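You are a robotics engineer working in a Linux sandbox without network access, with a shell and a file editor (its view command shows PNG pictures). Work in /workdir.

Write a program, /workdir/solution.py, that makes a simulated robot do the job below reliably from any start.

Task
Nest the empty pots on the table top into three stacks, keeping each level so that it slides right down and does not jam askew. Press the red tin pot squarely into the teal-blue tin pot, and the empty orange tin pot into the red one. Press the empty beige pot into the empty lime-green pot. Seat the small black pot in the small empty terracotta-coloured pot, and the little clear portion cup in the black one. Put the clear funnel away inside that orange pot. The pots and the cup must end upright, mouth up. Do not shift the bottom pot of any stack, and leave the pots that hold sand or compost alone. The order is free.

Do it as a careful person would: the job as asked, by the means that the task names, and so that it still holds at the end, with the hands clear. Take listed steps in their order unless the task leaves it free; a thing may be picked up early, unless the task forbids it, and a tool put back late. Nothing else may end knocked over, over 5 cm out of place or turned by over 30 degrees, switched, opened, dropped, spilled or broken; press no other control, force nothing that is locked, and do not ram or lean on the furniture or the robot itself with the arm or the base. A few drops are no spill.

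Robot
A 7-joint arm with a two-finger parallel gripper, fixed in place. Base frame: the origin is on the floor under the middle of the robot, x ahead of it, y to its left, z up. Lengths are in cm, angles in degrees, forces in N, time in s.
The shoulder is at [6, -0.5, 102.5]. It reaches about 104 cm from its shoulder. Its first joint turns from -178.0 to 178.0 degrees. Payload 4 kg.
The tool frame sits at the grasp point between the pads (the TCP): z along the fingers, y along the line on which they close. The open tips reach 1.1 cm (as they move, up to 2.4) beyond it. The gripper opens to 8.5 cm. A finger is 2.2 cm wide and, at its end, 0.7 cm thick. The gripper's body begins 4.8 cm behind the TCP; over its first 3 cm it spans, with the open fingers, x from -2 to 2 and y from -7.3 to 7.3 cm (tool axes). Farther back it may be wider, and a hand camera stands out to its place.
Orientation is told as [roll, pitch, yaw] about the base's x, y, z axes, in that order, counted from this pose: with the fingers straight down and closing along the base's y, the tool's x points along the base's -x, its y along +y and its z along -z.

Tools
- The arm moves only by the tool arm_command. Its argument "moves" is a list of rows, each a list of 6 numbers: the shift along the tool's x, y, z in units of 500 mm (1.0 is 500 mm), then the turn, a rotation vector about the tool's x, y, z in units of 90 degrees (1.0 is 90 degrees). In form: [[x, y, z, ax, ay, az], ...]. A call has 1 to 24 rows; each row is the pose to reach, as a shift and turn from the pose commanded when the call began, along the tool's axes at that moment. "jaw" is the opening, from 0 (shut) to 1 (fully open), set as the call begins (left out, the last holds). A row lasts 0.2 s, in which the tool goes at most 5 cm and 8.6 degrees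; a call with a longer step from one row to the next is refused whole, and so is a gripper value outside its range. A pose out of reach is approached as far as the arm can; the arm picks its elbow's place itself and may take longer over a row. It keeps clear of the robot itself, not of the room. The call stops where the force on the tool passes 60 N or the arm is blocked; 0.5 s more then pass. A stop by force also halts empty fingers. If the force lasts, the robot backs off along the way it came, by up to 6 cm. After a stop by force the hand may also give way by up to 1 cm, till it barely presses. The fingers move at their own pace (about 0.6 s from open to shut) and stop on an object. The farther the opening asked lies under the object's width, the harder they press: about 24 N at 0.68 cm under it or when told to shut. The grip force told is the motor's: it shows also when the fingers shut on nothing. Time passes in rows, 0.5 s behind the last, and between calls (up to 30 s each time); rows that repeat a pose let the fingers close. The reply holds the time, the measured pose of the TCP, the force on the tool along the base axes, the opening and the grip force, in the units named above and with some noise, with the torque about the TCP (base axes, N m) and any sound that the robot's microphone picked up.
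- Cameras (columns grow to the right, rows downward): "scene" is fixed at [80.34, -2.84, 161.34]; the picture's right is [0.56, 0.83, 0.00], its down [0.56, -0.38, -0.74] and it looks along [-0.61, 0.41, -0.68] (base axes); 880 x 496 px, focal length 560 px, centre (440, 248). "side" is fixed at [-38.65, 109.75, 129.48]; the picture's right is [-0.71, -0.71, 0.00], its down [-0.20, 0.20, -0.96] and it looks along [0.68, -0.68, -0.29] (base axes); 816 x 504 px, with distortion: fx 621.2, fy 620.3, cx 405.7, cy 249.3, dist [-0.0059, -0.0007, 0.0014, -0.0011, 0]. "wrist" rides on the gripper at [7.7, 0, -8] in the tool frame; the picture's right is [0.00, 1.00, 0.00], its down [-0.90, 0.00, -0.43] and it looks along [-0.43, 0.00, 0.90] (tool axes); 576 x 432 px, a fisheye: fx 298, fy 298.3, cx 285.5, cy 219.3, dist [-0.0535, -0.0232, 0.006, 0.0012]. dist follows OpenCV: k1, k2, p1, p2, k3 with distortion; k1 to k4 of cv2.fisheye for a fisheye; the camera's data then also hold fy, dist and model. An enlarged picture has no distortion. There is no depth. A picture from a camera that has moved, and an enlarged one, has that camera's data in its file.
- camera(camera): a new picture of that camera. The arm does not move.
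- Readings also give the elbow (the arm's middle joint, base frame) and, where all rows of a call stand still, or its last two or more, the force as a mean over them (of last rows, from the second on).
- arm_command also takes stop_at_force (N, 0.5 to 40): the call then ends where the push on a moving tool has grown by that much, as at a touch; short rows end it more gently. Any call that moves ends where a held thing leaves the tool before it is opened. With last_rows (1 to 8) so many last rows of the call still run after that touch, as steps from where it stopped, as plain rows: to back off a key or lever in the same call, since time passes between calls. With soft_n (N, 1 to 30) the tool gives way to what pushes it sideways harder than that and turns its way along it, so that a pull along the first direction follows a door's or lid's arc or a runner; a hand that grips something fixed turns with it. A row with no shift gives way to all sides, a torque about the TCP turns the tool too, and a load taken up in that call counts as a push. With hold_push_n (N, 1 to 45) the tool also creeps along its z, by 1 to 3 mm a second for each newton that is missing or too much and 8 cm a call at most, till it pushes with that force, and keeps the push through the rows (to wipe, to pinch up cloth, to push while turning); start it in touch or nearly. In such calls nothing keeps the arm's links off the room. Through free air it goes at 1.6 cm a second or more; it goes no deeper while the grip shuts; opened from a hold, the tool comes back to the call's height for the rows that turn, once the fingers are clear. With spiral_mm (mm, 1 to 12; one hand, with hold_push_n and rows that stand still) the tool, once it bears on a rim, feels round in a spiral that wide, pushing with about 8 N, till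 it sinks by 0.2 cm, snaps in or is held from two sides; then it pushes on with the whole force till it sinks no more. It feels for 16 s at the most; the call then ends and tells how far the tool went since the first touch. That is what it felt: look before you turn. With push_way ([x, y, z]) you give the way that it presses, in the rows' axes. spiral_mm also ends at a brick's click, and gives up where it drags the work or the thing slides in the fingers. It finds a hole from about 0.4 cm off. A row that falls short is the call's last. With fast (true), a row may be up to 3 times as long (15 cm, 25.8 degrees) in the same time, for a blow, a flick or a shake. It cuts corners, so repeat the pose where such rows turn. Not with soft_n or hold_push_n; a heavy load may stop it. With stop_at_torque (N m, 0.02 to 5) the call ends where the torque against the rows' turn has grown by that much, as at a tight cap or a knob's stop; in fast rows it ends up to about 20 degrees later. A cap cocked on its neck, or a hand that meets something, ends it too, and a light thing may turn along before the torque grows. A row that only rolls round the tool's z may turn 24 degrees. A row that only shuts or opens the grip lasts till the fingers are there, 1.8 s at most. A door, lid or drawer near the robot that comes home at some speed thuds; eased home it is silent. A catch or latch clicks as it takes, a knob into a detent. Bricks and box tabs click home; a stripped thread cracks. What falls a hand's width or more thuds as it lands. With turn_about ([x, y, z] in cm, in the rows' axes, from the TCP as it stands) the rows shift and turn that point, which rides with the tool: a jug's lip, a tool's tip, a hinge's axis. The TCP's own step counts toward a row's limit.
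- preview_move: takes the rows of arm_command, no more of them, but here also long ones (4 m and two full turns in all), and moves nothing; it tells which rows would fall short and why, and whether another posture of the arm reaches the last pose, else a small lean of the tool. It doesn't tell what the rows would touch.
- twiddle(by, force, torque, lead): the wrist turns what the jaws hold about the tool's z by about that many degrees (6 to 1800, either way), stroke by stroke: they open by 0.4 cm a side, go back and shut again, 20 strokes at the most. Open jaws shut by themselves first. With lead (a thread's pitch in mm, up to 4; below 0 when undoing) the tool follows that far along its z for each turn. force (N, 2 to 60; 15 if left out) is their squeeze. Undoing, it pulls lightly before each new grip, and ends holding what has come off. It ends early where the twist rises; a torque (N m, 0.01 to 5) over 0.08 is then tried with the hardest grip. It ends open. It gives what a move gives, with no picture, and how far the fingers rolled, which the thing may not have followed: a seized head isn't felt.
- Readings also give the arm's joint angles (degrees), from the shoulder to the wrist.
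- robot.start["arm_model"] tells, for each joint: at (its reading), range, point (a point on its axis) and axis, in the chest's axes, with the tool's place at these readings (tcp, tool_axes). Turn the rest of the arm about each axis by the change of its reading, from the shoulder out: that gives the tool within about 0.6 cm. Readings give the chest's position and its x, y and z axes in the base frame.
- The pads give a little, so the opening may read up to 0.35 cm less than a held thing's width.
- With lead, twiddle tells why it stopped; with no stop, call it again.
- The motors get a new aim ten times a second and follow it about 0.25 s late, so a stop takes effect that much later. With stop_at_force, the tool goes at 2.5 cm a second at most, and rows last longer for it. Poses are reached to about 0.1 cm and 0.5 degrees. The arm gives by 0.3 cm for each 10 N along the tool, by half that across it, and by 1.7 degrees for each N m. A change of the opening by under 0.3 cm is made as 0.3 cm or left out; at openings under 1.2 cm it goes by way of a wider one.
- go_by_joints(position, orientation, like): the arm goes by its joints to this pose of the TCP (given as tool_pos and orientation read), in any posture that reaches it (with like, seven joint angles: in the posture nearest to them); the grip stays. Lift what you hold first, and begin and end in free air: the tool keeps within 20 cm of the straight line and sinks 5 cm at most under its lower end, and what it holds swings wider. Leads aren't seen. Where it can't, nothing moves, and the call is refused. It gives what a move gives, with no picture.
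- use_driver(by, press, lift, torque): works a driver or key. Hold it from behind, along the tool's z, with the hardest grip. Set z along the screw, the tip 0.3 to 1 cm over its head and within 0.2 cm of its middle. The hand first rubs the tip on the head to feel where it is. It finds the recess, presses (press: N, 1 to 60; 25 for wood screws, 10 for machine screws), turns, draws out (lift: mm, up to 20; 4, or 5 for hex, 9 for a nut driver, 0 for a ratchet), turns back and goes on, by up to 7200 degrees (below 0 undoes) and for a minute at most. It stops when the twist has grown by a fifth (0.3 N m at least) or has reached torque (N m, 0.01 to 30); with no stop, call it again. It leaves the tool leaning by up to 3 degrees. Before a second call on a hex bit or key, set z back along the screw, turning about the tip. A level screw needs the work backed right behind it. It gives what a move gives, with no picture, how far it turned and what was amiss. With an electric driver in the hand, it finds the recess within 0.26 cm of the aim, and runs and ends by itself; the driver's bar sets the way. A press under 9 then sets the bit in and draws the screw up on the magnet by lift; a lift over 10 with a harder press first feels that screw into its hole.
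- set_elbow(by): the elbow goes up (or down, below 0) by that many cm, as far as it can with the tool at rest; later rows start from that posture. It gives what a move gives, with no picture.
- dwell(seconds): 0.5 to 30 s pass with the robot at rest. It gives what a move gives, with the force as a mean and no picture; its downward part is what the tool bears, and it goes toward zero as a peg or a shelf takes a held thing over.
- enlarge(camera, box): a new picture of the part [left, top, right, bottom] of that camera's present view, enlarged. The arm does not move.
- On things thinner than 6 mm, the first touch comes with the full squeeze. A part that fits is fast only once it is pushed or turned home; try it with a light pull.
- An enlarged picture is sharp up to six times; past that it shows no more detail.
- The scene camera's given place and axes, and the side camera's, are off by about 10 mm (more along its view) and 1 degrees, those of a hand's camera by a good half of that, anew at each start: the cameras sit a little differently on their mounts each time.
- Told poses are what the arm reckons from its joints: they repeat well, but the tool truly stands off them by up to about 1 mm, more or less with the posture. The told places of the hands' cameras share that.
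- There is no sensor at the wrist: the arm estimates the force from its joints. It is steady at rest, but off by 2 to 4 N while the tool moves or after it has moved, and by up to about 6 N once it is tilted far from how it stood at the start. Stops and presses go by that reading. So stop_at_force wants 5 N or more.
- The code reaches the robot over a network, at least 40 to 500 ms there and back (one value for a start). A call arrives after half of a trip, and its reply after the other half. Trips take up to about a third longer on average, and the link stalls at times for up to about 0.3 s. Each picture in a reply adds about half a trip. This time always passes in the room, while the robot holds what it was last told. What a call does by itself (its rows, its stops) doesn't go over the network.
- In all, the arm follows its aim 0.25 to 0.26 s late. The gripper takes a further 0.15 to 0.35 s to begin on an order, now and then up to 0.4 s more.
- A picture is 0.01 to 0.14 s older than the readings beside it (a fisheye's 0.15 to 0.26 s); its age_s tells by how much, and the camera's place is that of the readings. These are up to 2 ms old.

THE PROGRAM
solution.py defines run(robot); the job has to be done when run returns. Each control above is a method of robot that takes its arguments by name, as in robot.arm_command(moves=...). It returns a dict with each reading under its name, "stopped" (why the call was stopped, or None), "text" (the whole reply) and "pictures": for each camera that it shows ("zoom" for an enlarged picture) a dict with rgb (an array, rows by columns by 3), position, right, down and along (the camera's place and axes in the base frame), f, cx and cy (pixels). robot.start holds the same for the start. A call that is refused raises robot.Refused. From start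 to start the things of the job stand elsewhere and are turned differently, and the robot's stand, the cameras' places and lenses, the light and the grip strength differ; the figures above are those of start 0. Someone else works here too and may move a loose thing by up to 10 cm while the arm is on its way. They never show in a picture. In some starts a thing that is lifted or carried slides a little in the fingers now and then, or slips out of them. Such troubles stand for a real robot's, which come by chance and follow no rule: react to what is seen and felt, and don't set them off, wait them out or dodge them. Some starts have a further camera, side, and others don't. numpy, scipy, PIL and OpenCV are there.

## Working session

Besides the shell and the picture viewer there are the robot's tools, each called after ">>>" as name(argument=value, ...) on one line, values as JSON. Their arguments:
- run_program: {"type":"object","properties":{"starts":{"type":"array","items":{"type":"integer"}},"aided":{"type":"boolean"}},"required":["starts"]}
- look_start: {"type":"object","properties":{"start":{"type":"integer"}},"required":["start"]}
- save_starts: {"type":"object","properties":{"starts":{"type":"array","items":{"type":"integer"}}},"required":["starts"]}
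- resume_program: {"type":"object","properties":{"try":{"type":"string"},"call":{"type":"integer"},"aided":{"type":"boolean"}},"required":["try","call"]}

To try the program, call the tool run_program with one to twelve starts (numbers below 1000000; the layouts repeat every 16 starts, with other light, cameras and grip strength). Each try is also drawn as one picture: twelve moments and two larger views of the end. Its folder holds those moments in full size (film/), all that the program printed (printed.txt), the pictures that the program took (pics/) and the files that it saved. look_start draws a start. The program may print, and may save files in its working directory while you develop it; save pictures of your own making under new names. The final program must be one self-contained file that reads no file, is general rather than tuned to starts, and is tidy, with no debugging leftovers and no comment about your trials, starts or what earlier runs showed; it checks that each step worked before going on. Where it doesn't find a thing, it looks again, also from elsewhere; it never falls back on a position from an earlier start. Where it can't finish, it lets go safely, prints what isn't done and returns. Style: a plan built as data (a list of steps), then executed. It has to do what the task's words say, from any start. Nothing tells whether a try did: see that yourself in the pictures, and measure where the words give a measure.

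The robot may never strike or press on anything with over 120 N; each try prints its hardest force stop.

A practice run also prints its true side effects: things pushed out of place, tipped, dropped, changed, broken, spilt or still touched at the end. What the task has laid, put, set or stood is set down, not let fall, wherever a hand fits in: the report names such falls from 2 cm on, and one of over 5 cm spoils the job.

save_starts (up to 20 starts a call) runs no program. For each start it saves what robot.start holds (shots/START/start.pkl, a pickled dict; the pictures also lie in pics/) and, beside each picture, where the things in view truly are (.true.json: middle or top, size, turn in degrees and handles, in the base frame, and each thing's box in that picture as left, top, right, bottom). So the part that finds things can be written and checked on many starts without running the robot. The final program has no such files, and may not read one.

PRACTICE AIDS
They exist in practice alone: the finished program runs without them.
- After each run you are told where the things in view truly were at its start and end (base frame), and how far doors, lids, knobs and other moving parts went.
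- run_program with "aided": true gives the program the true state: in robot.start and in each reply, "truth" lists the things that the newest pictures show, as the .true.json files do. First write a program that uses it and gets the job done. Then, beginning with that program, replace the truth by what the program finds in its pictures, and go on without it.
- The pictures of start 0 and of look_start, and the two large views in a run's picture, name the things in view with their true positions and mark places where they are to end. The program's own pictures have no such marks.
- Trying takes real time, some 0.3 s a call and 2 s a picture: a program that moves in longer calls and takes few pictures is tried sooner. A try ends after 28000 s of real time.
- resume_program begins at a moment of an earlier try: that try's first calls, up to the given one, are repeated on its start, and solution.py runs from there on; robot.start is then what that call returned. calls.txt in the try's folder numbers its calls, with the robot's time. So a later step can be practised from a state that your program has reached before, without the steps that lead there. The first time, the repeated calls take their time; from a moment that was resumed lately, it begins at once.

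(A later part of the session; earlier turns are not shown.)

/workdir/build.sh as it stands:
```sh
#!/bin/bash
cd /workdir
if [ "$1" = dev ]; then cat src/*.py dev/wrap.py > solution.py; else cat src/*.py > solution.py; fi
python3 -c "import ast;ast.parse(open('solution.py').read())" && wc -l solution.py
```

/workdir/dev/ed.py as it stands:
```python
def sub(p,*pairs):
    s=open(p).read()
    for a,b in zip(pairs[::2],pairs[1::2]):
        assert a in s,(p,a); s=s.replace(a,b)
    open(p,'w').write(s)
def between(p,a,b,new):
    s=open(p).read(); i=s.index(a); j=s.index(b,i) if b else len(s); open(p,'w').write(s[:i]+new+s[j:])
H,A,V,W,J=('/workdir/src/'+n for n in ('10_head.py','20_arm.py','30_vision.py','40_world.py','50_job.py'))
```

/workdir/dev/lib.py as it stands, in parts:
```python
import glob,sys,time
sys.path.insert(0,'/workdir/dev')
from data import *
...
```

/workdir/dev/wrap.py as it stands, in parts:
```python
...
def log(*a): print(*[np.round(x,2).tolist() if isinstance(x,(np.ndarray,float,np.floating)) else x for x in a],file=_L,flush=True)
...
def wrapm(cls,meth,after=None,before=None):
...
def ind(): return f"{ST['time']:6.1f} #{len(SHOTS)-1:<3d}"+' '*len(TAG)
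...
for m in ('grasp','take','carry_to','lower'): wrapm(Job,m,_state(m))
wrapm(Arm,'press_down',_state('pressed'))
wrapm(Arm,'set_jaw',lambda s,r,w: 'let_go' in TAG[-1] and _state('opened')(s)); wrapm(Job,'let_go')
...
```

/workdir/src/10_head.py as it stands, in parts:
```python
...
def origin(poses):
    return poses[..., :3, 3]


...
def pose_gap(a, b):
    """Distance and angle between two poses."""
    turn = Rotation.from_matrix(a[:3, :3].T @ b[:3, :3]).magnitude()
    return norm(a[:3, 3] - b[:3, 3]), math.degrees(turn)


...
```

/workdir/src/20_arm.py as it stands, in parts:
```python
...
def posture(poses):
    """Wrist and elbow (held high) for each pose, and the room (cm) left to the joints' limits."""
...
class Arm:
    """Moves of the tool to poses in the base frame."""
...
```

```bash
cd /workdir && grep -E "STEP|pressed|opened|lower|within" runs/011_start15/log.txt | head -24 | cut -c1-170;  grep -E "STEP|pressed|opened|lower|within" runs/011_start0/log.txt | head -12| cut -c1-170; tail -4 runs/011_start3/calls.txt | cut -c1-400
```

```text
 109.6 #15    == STEP press the red pot into the teal-blue one
 151.2 #19    lower z 102.69 F [-0.7, -0.3, -1.3] w 0.29 34.8 err [-0.16, 0.07, 0.48] tilt 0.4/0
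 154.0 #19    pressed z 102.51 F [-4.6, -0.1, 15.9] w 0.29 34.7 err [-0.14, 0.06, 0.41] tilt 0.5/0
 156.5 #19     opened z 102.52 F [0.0, -0.2, 0.0] w 1.8 0.0 err [-0.15, 0.05, 0.42] tilt 0.5/0
 173.6 #21    within red True [0.68] rise 3.96 off 0.1 err [-0.1, 0.01, 0.23] tilt 0.5/0
 173.6 #21    == STEP press the orange pot into the red one
 213.5 #25    lower z 105.53 F [-1.2, 0.4, -1.1] w 0.32 35.2 err [-0.04, 0.02, 0.09] tilt 0.3/0
 216.3 #25    pressed z 105.39 F [-4.9, 0.2, 16.5] w 0.32 35.9 err [-0.09, -0.05, 0.09] tilt 0.6/1
 219.2 #25     opened z 105.42 F [-1.0, 1.4, -0.7] w 1.8 0.2 err [-0.02, -0.06, 0.02] tilt 0.6/0
 237.2 #27    within orange True [0.53] rise 2.59 off 0.09 err [-0.06, 0.12, 0.12] tilt 1.3/0
 237.2 #27    == STEP press the beige pot into the lime-green one
 298.9 #32    lower z 99.24 F [0.8, -0.4, 2.5] w 0.52 37.2 err [-0.05, -0.05, 0.24] tilt 0.4/1
 301.7 #32    pressed z 99.17 F [1.3, -1.1, 17.0] w 0.52 37.8 err [-0.02, -0.12, 0.16] tilt 0.7/1
 303.9 #32     opened z 99.19 F [1.7, 0.3, -1.8] w 1.8 0.0 err [0.05, -0.09, 0.18] tilt 0.7/1
 329.0 #34    within beige True [0.44] rise 2.65 off 0.08 err [-0.01, 0.14, 0.33] tilt 1.7/1
 329.0 #34    == STEP seat the black pot in the terracotta one
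 375.3 #38    lower z 95.0 F [1.4, -0.7, -0.9] w 0.52 37.5 err [0.54, -0.16, -0.11] tilt 0.1/6
 378.1 #38    pressed z 94.85 F [1.4, -2.6, 7.3] w 0.52 37.5 err [0.62, -0.22, -0.21] tilt 0.8/6
 380.6 #38     opened z 94.87 F [1.0, -1.2, -1.8] w 1.8 0.1 err [0.79, -0.3, 0.51] tilt 0.8/0
 397.0 #40    within black True [0.58] rise 2.37 off 0.77 err [-0.04, 0.1, 0.04] tilt 1.9/0
 397.0 #40    == STEP seat the cup in the black pot
 452.1 #44    lower z 92.84 F [-1.0, -0.8, 2.0] w 2.55 0.0 err [0.11, 0.06, 0.12] tilt 0.6/1
 454.5 #44     opened z 92.54 F [0.2, -1.0, -1.5] w 0.0 30.4 err [-0.15, 0.02, -0.18] tilt 0.4/0
 464.4 #45    within cup True [0.66, 0.71] rise -1.1 off 0.03 err [-0.14, -0.02, 0.64] tilt 0.0/0
 109.8 #15    == STEP press the red pot into the teal-blue one
 149.5 #19    lower z 102.21 F [2.3, -0.6, 0.3] w 0.57 22.5 err [0.32, -0.02, -0.15] tilt 0.2/1
 152.2 #19    pressed z 101.7 F [0.6, -2.7, 17.1] w 0.57 22.1 err [0.19, 0.07, -0.2] tilt 0.8/1
 155.1 #19     opened z 101.72 F [1.8, -1.0, -1.2] w 1.81 0.2 err [0.29, 0.03, -0.16] tilt 1.0/0
 170.9 #21    within red True [0.68] rise 3.93 off 0.38 err [0.08, -0.02, 0.23] tilt 0.8/0
 170.9 #21    == STEP press the orange pot into the red one
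 210.7 #25    lower z 105.51 F [2.4, 0.7, 0.9] w 0.32 19.7 err [0.04, -0.0, 0.04] tilt 0.1/1
 213.4 #25    pressed z 104.97 F [3.4, -2.0, 16.1] w 0.32 19.5 err [0.18, -0.05, -0.12] tilt 0.2/1
 216.3 #25     opened z 105.0 F [1.3, -1.0, -0.1] w 1.81 0.1 err [0.13, -0.06, -0.08] tilt 0.1/0
 273.9 #26    == STEP press the beige pot into the lime-green one
 295.7 #26    == STEP seat the black pot in the terracotta one
 337.5 #30    lower z 94.58 F [2.2, 0.0, 1.6] w 0.48 21.0 err [-0.09, 0.0, 0.09] tilt 0.3/2
7 15.4 s arm_command
8 16.6 s dwell
9 17.4 s arm_command
10 18.6 s dwell
```

```bash
cd /workdir && cat runs/011_start3/calls.txt | cut -c1-200; python3 - <<'E'
import sys; sys.path.insert(0,'/workdir/dev')
from ed import *
sub('/workdir/dev/wrap.py',"wrapm(Arm,'press_down'","""_arr=Arm._arrive
def _arrive(s,poses,*a,**k):
    try: return _arr(s,poses,*a,**k)
    except StepFailed:
        g=poses[-1]; log(ind(),'SHORT',np.array(pose_gap(s.pose,g)),'goal',origin(g),'x',g[:3,0],'z',g[:3,2],'room',posture(g[None])[2],'j',s.reading['joint angles'],'elbow',s.reading['elbow'],posture(g[None])[1],s.reading['text'][:200].replace('\\n',' ')); raise
Arm._arrive=_arrive
wrapm(Arm,'press_down'""")
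E
./build.sh dev; grep -n -E " (17[89]|18[0-9]|19[0-9])\.[0-9] s" runs/011_start9/calls.txt; cut -c1-150 runs/011_start0/log.txt | sed -n '44,60p'
```

```text
1 5.4 s arm_command
2 6.5 s arm_command
3 7.6 s dwell
4 7.8 s camera
5 13.4 s arm_command
6 14.5 s dwell
7 15.4 s arm_command
8 16.6 s dwell
9 17.4 s arm_command
10 18.6 s dwell
1550 solution.py
104:104 178.2 s arm_command
105:105 180.8 s arm_command
106:106 183.0 s arm_command
107:107 184.8 s arm_command
108:108 185.8 s dwell
109:109 187.0 s arm_command
110:110 189.6 s arm_command
111:111 190.7 s dwell
112:112 190.7 s camera
113:113 194.1 s arm_command
114:114 195.2 s dwell
115:115 195.2 s camera
116:116 197.1 s arm_command
 210.7 #25    lower z 105.51 F [2.4, 0.7, 0.9] w 0.32 19.7 err [0.04, -0.0, 0.04] tilt 0.1/1
 213.4 #25    pressed z 104.97 F [3.4, -2.0, 16.1] w 0.32 19.5 err [0.18, -0.05, -0.12] tilt 0.2/1
 216.3 #25     opened z 105.0 F [1.3, -1.0, -0.1] w 1.81 0.1 err [0.13, -0.06, -0.08] tilt 0.1/0
 235.5 #26     RECOVER <run_path>.StepFailed: the arm fell short of its aim
 246.2 #26     RECOVER <run_path>.StepFailed: the arm fell short of its aim
 255.0 #26     RECOVER <run_path>.StepFailed: the arm fell short of its aim
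 263.5 #26     RECOVER <run_path>.StepFailed: the arm fell short of its aim
 272.2 #26     RECOVER <run_path>.StepFailed: the arm fell short of its aim
 273.9 #26   ==> False cpu 18
 273.9 #26    == STEP press the beige pot into the lime-green one
 275.5 #26     RECOVER <run_path>.StepFailed: the hand has no room to take it
 281.4 #26     RECOVER <run_path>.StepFailed: the arm fell short of its aim
 285.6 #26     RECOVER <run_path>.StepFailed: the arm fell short of its aim
 289.8 #26     RECOVER <run_path>.StepFailed: the arm fell short of its aim
 294.0 #26     RECOVER <run_path>.StepFailed: the arm fell short of its aim
 295.7 #26   ==> False cpu 19
 295.7 #26    == STEP seat the black pot in the terracotta one
```

>>> run_program(starts=[3], aided=true)

```text
start 3: the program ran to its end; ended at 19 s after 10 calls; force stops 0; side effects: none; picture: runs/012_start3/film.png
truly, at the start (base frame, cm): tin plant pot middle [47.5, 38.4, 91.7], turned -25.0 degrees; tin plant pot middle [26.2, 33.2, 91.6], turned 135.0 degrees; tin plant pot middle [40.2, 21.8, 91.6], turned 127.0 degrees; fibre plant pot middle [46.4, 54.7, 90.3], turned 135.0 degrees; fibre plant pot middle [31.8, 48.8, 90.5], turned 135.0 degrees; spare nursery pot middle [61.5, 36.1, 88.1], turned 135.0 degrees; spare nursery pot middle [14.8, 67.2, 88.1], turned 135.0 degrees; portion cup middle [7.8, 61.5, 87.1], turned 135.0 degrees; funnel middle [20.9, 54.7, 86.6], turned 100.0 degrees; cork stopper middle [17.8, 19.1, 87.2], turned -175.0 degrees; planting stick middle [25.3, 19.1, 85.2], turned 99.0 degrees; pebble middle [12.5, 45.2, 90.9], turned -57.0 degrees; cork stopper middle [7.3, 27.9, 87.2], turned 135.0 degrees; terrarium middle [4.3, 45.4, 98.5], turned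 135.0 degrees; pebble middle [3.3, 48.0, 91.0], turned -176.0 degrees
truly, at the end (base frame, cm): tin plant pot middle [47.5, 38.4, 91.7], turned -25.0 degrees; tin plant pot middle [26.2, 33.2, 91.6], turned 135.0 degrees; tin plant pot middle [40.2, 21.8, 91.6], turned 127.0 degrees; fibre plant pot middle [46.4, 54.7, 90.3], turned 135.0 degrees; fibre plant pot middle [31.8, 48.8, 90.5], turned 135.0 degrees; spare nursery pot middle [61.5, 36.1, 88.1], turned 135.0 degrees; spare nursery pot middle [14.8, 67.2, 88.1], turned 135.0 degrees; portion cup middle [7.8, 61.5, 87.1], turned 135.0 degrees; funnel middle [20.9, 54.7, 86.6], turned 100.0 degrees; pebble middle [12.5, 45.2, 90.9], turned -57.0 degrees; terrarium middle [4.3, 45.4, 98.5], turned 135.0 degrees; pebble middle [3.3, 48.0, 91.0], turned -176.0 degrees; cork stopper middle [7.3, 27.9, 87.2], turned 135.0 degrees; pebble middle [17.7, 53.6, 85.9], turned 173.0 degrees; cork stopper middle [17.8, 19.1, 87.2], turned -175.0 degrees
Nothing is done: the arm fell short of its aim
```

```bash
cd /workdir && cat runs/012_start3/log.txt
```

```text
  18.6 #0     SHORT [3.29, 5.05] goal [5.01, 40.62, 123.97] x [-0.02, 0.9, 0.44] z [-0.01, 0.44, -0.9] room [15.55] j [161.5, -15.8, 51.8, 84.0, 22.3, 81.3, -20.5] elbow [16.7, -2.68, 143.09] [[6.09, -3.62, 144.42]] time: 18.6 tool_pos: [8.09, 39.47, 123.84] orientation: [0.3, 26.0, -93.7] contact_force: [1.0, -1.0, -1.0] mean force: [1.0, -1.05, -1.03] moment: [0.21, -0.1, -0.03] gripper_width: 8.51 finger_force
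```

```bash
cd /workdir; ls; wc -l src/*.py dev/*.py; cat src/10_head.py
```

```text
build.sh
dev
mont.py
pics
runs
shots
solution.py
src
start0
tab.py
v
   194 src/10_head.py
   253 src/20_arm.py
   328 src/30_vision.py
   322 src/40_world.py
   374 src/50_job.py
    91 dev/base.py
    29 dev/cam.py
    16 dev/data.py
     6 dev/devlog.py
    13 dev/e1.py
    25 dev/e2.py
    27 dev/e3.py
   159 dev/e4.py
   159 dev/e5.py
   180 dev/e6.py
     8 dev/ed.py
    28 dev/lib.py
     9 dev/sh.py
    11 dev/t1.py
    25 dev/t2.py
    47 dev/t3.py
    34 dev/t4.py
    16 dev/t5.py
    39 dev/t6.py
    26 dev/t7.py
    79 dev/wrap.py
  2498 total
"""Nest the empty pots into three stacks and put the funnel away in the orange one.

The wrist camera is calibrated on the pots' rims and then finds everything.  A pot
is pinched by its wall, measured in the hand, levelled, lowered and pressed home.
The hand fits deep into a pot only when nearly shut, so the funnel is first stood
on its mouth and then lowered in by its spout.

Lengths are in cm, angles in degrees, forces in N; a pose is a 4 x 4 matrix in the
base frame.
"""
import contextlib
import functools
import itertools
import math
from dataclasses import dataclass
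from typing import Callable

import cv2
import numpy as np
from numpy.linalg import inv, norm
from scipy.optimize import least_squares
from scipy.spatial.transform import Rotation


@dataclass(frozen=True)
class Shape:
    """An upright, tapered pot."""
    radius: float       # outside of the rim
    rim: float          # width of the rim
    wall: float         # radius of the wall's middle, at the top
    foot: float         # radius at the bottom
    height: float
    taper: float        # lean of the wall


NAMES = {"teal": "teal-blue tin pot", "red": "red tin pot", "orange": "orange tin pot",
         "lime": "lime-green pot", "beige": "beige pot", "terracotta": "terracotta-coloured pot",
         "black": "black pot", "cup": "portion cup", "funnel": "funnel"}
SHAPES = {
    "teal": Shape(6.52, 0.3, 5.95, 4.55, 13.2, 6.8),
    "red": Shape(6.66, 0.3, 6.0, 4.6, 13.4, 6.8),
    "orange": Shape(6.56, 0.3, 5.95, 4.55, 13.2, 6.8),
    "lime": Shape(5.95, 0.25, 5.62, 4.35, 11.0, 7.5),
    "beige": Shape(5.77, 0.25, 5.57, 4.3, 10.6, 7.5),
    "terracotta": Shape(4.03, 0.3, 3.55, 2.75, 6.2, 8.0),
    "black": Shape(4.03, 0.3, 3.55, 2.75, 6.2, 8.0),
    "cup": Shape(2.72, 0.25, 2.42, 1.8, 4.2, 9.0),
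}
COLOURS = {     # ranges of hue, saturation and value
    "teal": ((165, 208), (0.22, 1), (0.08, 1)),
    "red": ((-22, 2), (0.6, 1), (0.15, 1)),
    "orange": ((8, 42), (0.78, 1), (0.45, 1)),
    "lime": ((52, 80), (0.45, 1), (0.3, 1)),
    "beige": ((28, 54), (0.18, 0.66), (0.35, 1)),
    "terracotta": ((2, 24), (0.55, 1), (0.08, 0.75)),
    "black": ((0, 360), (0, 0.62), (0, 0.35)),
    "cup": ((0, 360), (0, 0.35), (0.35, 1)),
    "funnel": ((0, 360), (0, 0.35), (0.35, 1)),
    "terrarium": ((45, 125), (0.35, 1), (0.05, 0.9)),
}
FUNNEL_LENGTH = 8.0
FUNNEL_PROFILE = ((0.0, 3.0), (0.5, 3.0), (4.3, 0.52), (8.0, 0.39))   # (from the mouth, radius)
FUNNEL_REST = 19.0      # lying on its side, it points this far down to the spout
# A glass terrarium as steps of (radius, top).
JAR_PROFILE = ((11.3, 9), (11.1, 10), (10.8, 11), (10.5, 12), (10.1, 13), (9.6, 14), (9.1, 15), (8.5, 16),
               (7.9, 17), (7.3, 18), (6.6, 20), (5.3, 22), (4.6, 27.2))
CLUTTER_HEIGHT = 6.0    # corks, pebbles and sticks stay under this

UP = np.array([0.0, 0.0, 1.0])
HAND_DOWN = np.diag([-1.0, 1.0, -1.0])
SHOULDER = np.array([6.0, 0.0, 102.5])
UPPER_ARM, FOREARM, WRIST_TO_TCP = 42.08, 31.43, 30.95
FULL_OPENING = 8.5


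class StepFailed(Exception):
    """This attempt at a step did not work."""


# ------------------------------------------------------------------ geometry

def sin(angle):
    return np.sin(np.radians(angle))


def cos(angle):
    return np.cos(np.radians(angle))


def unit(v):
    return v / np.maximum(norm(v, axis=-1, keepdims=True), 1e-9)


def heading(angle):
    """Level unit vector(s) at this azimuth."""
    return np.stack([cos(angle), sin(angle), np.zeros(np.shape(angle))], -1)


def azimuth(v):
    return math.degrees(math.atan2(v[1], v[0]))


def angle_between(a, b):
    return np.degrees(np.arccos(np.clip((unit(a) * unit(b)).sum(-1), -1, 1)))


def level_distance(a, b):
    return math.hypot(a[0] - b[0], a[1] - b[1])


def origin(poses):
    return poses[..., :3, 3]


def tilt(pose):
    return angle_between(pose[:3, 2], UP)


def rotation(axis, angle):
    return Rotation.from_rotvec(unit(np.asarray(axis, float)) * math.radians(angle)).as_matrix()


def rotation_onto(a, b):
    """The smallest rotation that takes direction a to direction b."""
    return rotation(np.cross(a, b), angle_between(a, b))


def make_pose(position, axes=np.eye(3)):
    pose = np.eye(4)
    pose[:3, :3], pose[:3, 3] = axes, position
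    return pose


def tool_axes(y, z):
    return np.stack([np.cross(y, z), y, z], 1)


def moved(poses, shift):
    poses = np.array(poses)
    poses[..., :3, 3] += shift
    return poses


def backed_off(poses, distance):
    return moved(poses, -distance * poses[..., :3, 2])


def all_round(pose):
    """The pose turned about its own z, in steps of 10 degrees."""
    return pose @ np.array([make_pose(0, rotation(UP, angle)) for angle in range(0, 360, 10)])


def leaning(angle):
    """A turn about y, as a pose."""
    return make_pose(0, rotation((0, 1, 0), angle))


def turned(pose, turn, pivot):
    return make_pose(pivot + turn @ (pose[:3, 3] - pivot), turn @ pose[:3, :3])


def transform(poses, points):
    """These points as one pose, or each of many, places them."""
    shift = origin(poses) if poses.ndim == 2 else origin(poses)[:, None]
    return points @ np.swapaxes(poses[..., :3, :3], -1, -2) + shift


def pose_gap(a, b):
    """Distance and angle between two poses."""
    turn = Rotation.from_matrix(a[:3, :3].T @ b[:3, :3]).magnitude()
    return norm(a[:3, 3] - b[:3, 3]), math.degrees(turn)


def twist(a, b):
    """The part of the turn from pose a to pose(s) b that is about the vertical."""
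    _, _, z, w = Rotation.from_matrix(b[..., :3, :3] @ a[:3, :3].T).as_quat().T
    return (2 * np.degrees(np.arctan2(z, w)) + 180) % 360 - 180


def interpolate(a, b, step, turn, spin=None):
    """Poses from a (left out) to b; spin is the whole turn about the vertical."""
    spin = twist(a, b) if spin is None else spin
    rest = Rotation.from_matrix((rotation(UP, spin) @ a[:3, :3]).T @ b[:3, :3]).as_rotvec()
    shift = b[:3, 3] - a[:3, 3]
    angle = abs(spin) + math.degrees(norm(rest))
    count = max(1, math.ceil(norm(shift) / step), math.ceil(angle / turn))
    t = np.arange(1, count + 1)[:, None] / count
    poses = np.tile(np.eye(4), (count, 1, 1))
    poses[:, :3, 3] = a[:3, 3] + t * shift
    poses[:, :3, :3] = (Rotation.from_rotvec(t * UP * math.radians(spin)).as_matrix()
                        @ a[:3, :3] @ Rotation.from_rotvec(t * rest).as_matrix())
    return poses
```

```bash
cd /workdir; cat src/20_arm.py
```

```text
# ------------------------------------------------------- the arm and its room

def link_angle(opening):
    return math.degrees(math.asin((opening / 2 - 0.57) / 5.75))


def tip_reach(opening):
    """How far the finger tips stand out beyond the TCP."""
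    return 1.1 + 5.75 * (cos(link_angle(opening)) - cos(40))


def hand_spheres(opening):
    """The hand and wrist as spheres (x, y, z, radius) in the tool frame."""
    half, tip, crank = opening / 2, tip_reach(opening), 33.2 - link_angle(opening)
    low = np.array([half + 2.55, tip - 5.1])
    high = np.array([3.06 + 3.17 * cos(crank), -8.35 + 3.17 * sin(crank)])
    spheres = [(0, 0, -7, 2.6), (8.2, 0, -10.2, 2.1), (-4.1, 0, -10.4, 2.6), (0, 0, -13.5, 4.1),
               (0, 0, -17, 4.2), (0, 0, -21, 4.5), (0, 0, -25, 4.8), (0, 0, -WRIST_TO_TCP, 5.6)]
    for side in (-1, 1):
        spheres += [(x, side * (half + 0.6), tip - back, 0.75)
                    for x in (-0.45, 0.45) for back in (0.7, 2.0, 3.4)]
        spheres += [(0, side * y, z, 1.3) for y, z in (low, (low + high) / 2, high)]
        spheres += [(0, side * 2.3, -9, 2.4), (5.5, side * 2.5, -15.8, 2.4)]
    return np.array(spheres, float)


def posture(poses):
    """Wrist and elbow (held high) for each pose, and the room (cm) left to the joints' limits."""
    x, z = poses[:, :3, 0], poses[:, :3, 2]
    wrist = poses[:, :3, 3] - WRIST_TO_TCP * z
    span = norm(wrist - SHOULDER, axis=1, keepdims=True)
    out = (wrist - SHOULDER) / span
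    along = np.minimum((UPPER_ARM ** 2 - FOREARM ** 2 + span ** 2) / (2 * span), UPPER_ARM)
    above = unit(UP - out * out[:, 2:])
    elbow = SHOULDER + along * out + np.sqrt(UPPER_ARM ** 2 - along ** 2) * above
    forearm = unit(wrist - elbow)
    side = unit(np.cross(out, above))
    bend_axis = unit(np.cross(z, forearm))
    joint5 = angle_between(bend_axis, side)
    joint6 = angle_between(forearm, z)
    joint7 = angle_between(x, np.cross(bend_axis, z))
    room = np.min([73.0 - span[:, 0], span[:, 0] - 27, (135 - joint5) / 4, (115 - joint6) / 2,
                   (joint6 - 15) / 4, (165 - joint7) / 4], axis=0)
    return wrist, elbow, room


class Room:
    """Upright cylinders (x, y, radius, top) on a floor, and a hand that moves among them."""

    def __init__(self, cylinders, floor, opening, load=None):
        self.cylinders = np.array(cylinders, float).reshape(-1, 4)
        self.floor = floor
        self.loaded = load is not None
        self.spheres = hand_spheres(opening)
        if self.loaded:
            self.spheres = np.vstack([self.spheres, load])

    def distance(self, points, floor):
        """How far each point is from the nearby cylinders and from a floor at this height."""
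        gap = points[..., 2] - floor
        flat = points.reshape(-1, 3)
        off = norm(self.cylinders[:, :2] - np.clip(self.cylinders[:, :2], flat.min(0)[:2], flat.max(0)[:2]), axis=1)
        for x, y, radius, top in self.cylinders[off < self.cylinders[:, 2] + 10]:
            beside = np.hypot(points[..., 0] - x, points[..., 1] - y) - radius
            over = points[..., 2] - top
            gap = np.minimum(gap, np.hypot(np.maximum(beside, 0), np.maximum(over, 0))
                             + np.minimum(np.maximum(beside, over), 0))
        return gap

    def margins(self, poses):
        """For each pose: its distance from all obstacles and its room to the joints' limits."""
        poses = np.asarray(poses).reshape(-1, 4, 4)
        wrist, elbow, reach = posture(poses)
        forearm = wrist[:, None] + np.linspace(0.15, 1, 7)[:, None] * (elbow - wrist)[:, None]
        centres = np.concatenate([transform(poses, self.spheres[:, :3]), forearm], 1)
        radii = np.concatenate([self.spheres[:, 3], np.full(7, 4.8)])
        return (self.distance(centres, self.floor) - radii).min(1), reach

    def comfort(self, *stages):
        """A score for each of several ways to work, given by their poses at each stage."""
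        gap, reach = (m.reshape(len(stages), -1).min(0) for m in self.margins(stages))
        score = 2 * np.sqrt(np.clip(gap, 0, 4)) + np.sqrt(np.clip(reach, 0, 3))
        return np.where((gap < 0.2) | (reach < 0), -math.inf, score)

    def _leg(self, a, b, least):
        """Cost and poses of the straight way from a to b, turning the way the wrist allows."""
        short = twist(a, b)
        for spin in (short, short - math.copysign(360, short)):
            poses = interpolate(a, b, 2.0, 6.0, spin)
            if posture(poses)[2].min() < least[1]:
                continue
            gap, reach = self.margins(poses)
            if gap.min() >= least[0]:
                tight = 1.5 * np.maximum(4 - gap, 0) ** 2 + np.maximum(2 - reach, 0) ** 2
                return (1 + tight).sum(), (b, spin)
        return math.inf, None

    def _waypoints(self, pose):
        """Poses above this one, drawn in, set aside or (with an empty hand) leaning outward."""
        out = heading(azimuth(pose[:3, 3] - SHOULDER))
        side = np.cross(UP, out)
        shifts = ((0, 0), (5, 0), (12, 0), (4, 9), (4, -9))
        for rise, (pull, aside), lean in itertools.product(
                (0, 4, 8, 13, 18, 24), shifts, (0,) if self.loaded else (0, 15, 30)):
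            yield moved(turned(pose, rotation(side, -lean), pose[:3, 3]),
                        rise * UP - pull * out + aside * side)

    def route(self, start, goal):
        """A list of (pose, spin) that leads clear of everything to the goal, or None."""
        gap, reach = self.margins([start, goal])
        least = (min(0.5, gap[0] - 0.1, max(gap[1] - 0.1, 0.1)), min(0.0, reach[0] - 0.1))
        cost, leg = self._leg(start, goal, least)
        best = (cost, [leg])
        if cost < 1.3 * len(interpolate(start, goal, 2.0, 6.0)) + 2:
            return best[1]
        firsts = [(*self._leg(start, via, least), via) for via in self._waypoints(start)]
        lasts = [(*self._leg(via, goal, least), via) for via in self._waypoints(goal)]
        pairs = [(a[0] + b[0] + norm(a[2][:3, 3] - b[2][:3, 3]) / 2, a, b)
                 for a in firsts if a[1] for b in lasts if b[1]]
        pairs.sort(key=lambda pair: pair[0])
        for tried, (bound, first, last) in enumerate(pairs):
            if bound >= best[0] or (tried > 400 and best[0] < math.inf):
                break
            cost, leg = self._leg(first[2], last[2], least)
            if first[0] + cost + last[0] < best[0]:
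                best = (first[0] + cost + last[0], [first[1], leg, last[1]])
        return best[1] if best[0] < math.inf else None


class Arm:
    """Moves of the tool to poses in the base frame."""

    def __init__(self, robot):
        self.robot = robot
        self.reading = robot.start

    @property
    def pose(self):
        axes = Rotation.from_euler("xyz", self.reading["orientation"], degrees=True).as_matrix()
        return make_pose(self.reading["tool_pos"], axes @ HAND_DOWN)

    @property
    def opening(self):
        return self.reading["gripper_width"]

    def send(self, poses, **options):
        """One call through these poses; tells whether it was stopped on the way."""
        steps = inv(self.pose) @ np.asarray(poses)
        turns = Rotation.from_matrix(steps[:, :3, :3]).as_rotvec() / (math.pi / 2)
        rows = np.hstack([steps[:, :3, 3] / 50, turns])
        try:
            self.reading = self.robot.arm_command(moves=rows.tolist(), **options)
        except self.robot.Refused as refusal:
            raise StepFailed(f"the move was refused: {refusal}") from refusal
        return bool(self.reading["stopped"])

    def rest(self, seconds=0.5):
        self.reading = self.robot.dwell(seconds=seconds)

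    def follow(self, legs, step=3.0, turn=6.0):
        """Go through free air along legs of (pose, spin) and come to rest at their end."""
        poses = [self.pose]
        for goal, spin in legs:
            poses += list(interpolate(poses[-1], goal, step, turn, spin))
        done = 1
        while done < len(poses):
            chunk = poses[done:done + 22]
            done += len(chunk)
            self._arrive(chunk, step, turn)
        if pose_gap(self.pose, poses[-1])[0] > 0.12:
            self._arrive([poses[-1]], step, turn)

    def _arrive(self, poses, step, turn):
        goal = poses[-1]
        for _ in range(3):
            if self.send(list(poses) + [poses[-1]]):
                raise StepFailed("the move was stopped: " + self.reading["stopped"])
            distance, angle = pose_gap(self.pose, goal)
            if distance < 0.6 and angle < 1.5:
                return
            self.rest()
            distance, angle = pose_gap(self.pose, goal)
            if distance > 6 or angle > 20:
                break
            poses = interpolate(self.pose, goal, step, turn)
        raise StepFailed("the arm fell short of its aim")

    def go(self, goal, step=1.5):
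        self.follow([(goal, None)], step, 4.0)

    def travel(self, goal, room):
        """Go to the goal by a route that keeps clear of everything in the room."""
        legs = room.route(self.pose, goal)
        if legs is None:
            raise StepFailed("there is no clear way")
        self.follow(legs, *((2.0, 5.0) if room.loaded else (3.5, 7.0)))
        self.raise_elbow()

    def raise_elbow(self):
        sag = posture(self.pose[None])[1][0, 2] - self.reading["elbow"][2]
        if sag > 2.5:
            self.reading = self.robot.set_elbow(by=float(sag))

    def feel(self, goal, force=6.0, step=0.3):
        """Go slowly toward the goal; tells whether the tool met something first."""
        poses = interpolate(self.pose, goal, step, 2.0)
        return any(self.send(poses[i:i + 24], stop_at_force=force) for i in range(0, len(poses), 24))

    def press_down(self, force):
        way = self.pose[:3, :3].T @ -UP
        self.send([self.pose] * 10, hold_push_n=force, push_way=way.tolist())

    def set_jaw(self, opening):
        self.send([self.pose] * 4, jaw=float(np.clip(opening / FULL_OPENING, 0, 1)))


def rim_pinch(shape, depth, flip, lean):
    """The tool's pose, in the frame of the mouth's middle, for pinching a pot's wall."""
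    out = heading(0)
    down = -(UP * cos(shape.taper) + out * sin(shape.taper))
    normal = out * cos(shape.taper) - UP * sin(shape.taper)
    axes = tool_axes(flip * normal, down) @ rotation((0, 1, 0), lean)
    tips = out * shape.wall + down * (depth - 0.8 * abs(sin(lean)))
    return make_pose(tips - tip_reach(0.5) * axes[:, 2], axes)


def centred_grip(height, lean=0.0, roll=0.0):
    """The tool's pose, in a body's frame, with the shut tips on its axis at this height."""
    axes = HAND_DOWN @ rotation((1, 0, 0), roll) @ rotation((0, 1, 0), lean)
    return make_pose(UP * height - tip_reach(0.5) * axes[:, 2], axes)


def funnel_grip(lean):
    """The tool's pose, in the lying funnel's frame, across its rim; it leans to the spout."""
    down = np.array([cos(lean - FUNNEL_REST), 0, -sin(lean - FUNNEL_REST)])
    return make_pose(UP * 0.45 + down * (1.1 - tip_reach(6)), tool_axes(heading(-90), down))


def body_spheres(name):
    """Small spheres over a thing, in its own frame."""
    if name == "funnel":
        profile = FUNNEL_PROFILE
    else:
        shape = SHAPES[name]
        profile = ((-0.3, shape.radius), (-shape.height / 2, (shape.radius + shape.foot) / 2),
                   (0.3 - shape.height, shape.foot))
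    ring = heading(np.arange(0, 360, 30))
    points = np.vstack([ring * max(radius - 0.3, 0) + UP * height for height, radius in profile])
    return np.hstack([points, np.full((len(points), 1), 0.4)])


def placed(pose, spheres):
    return np.hstack([transform(pose, spheres[:, :3]), spheres[:, 3:]])
```

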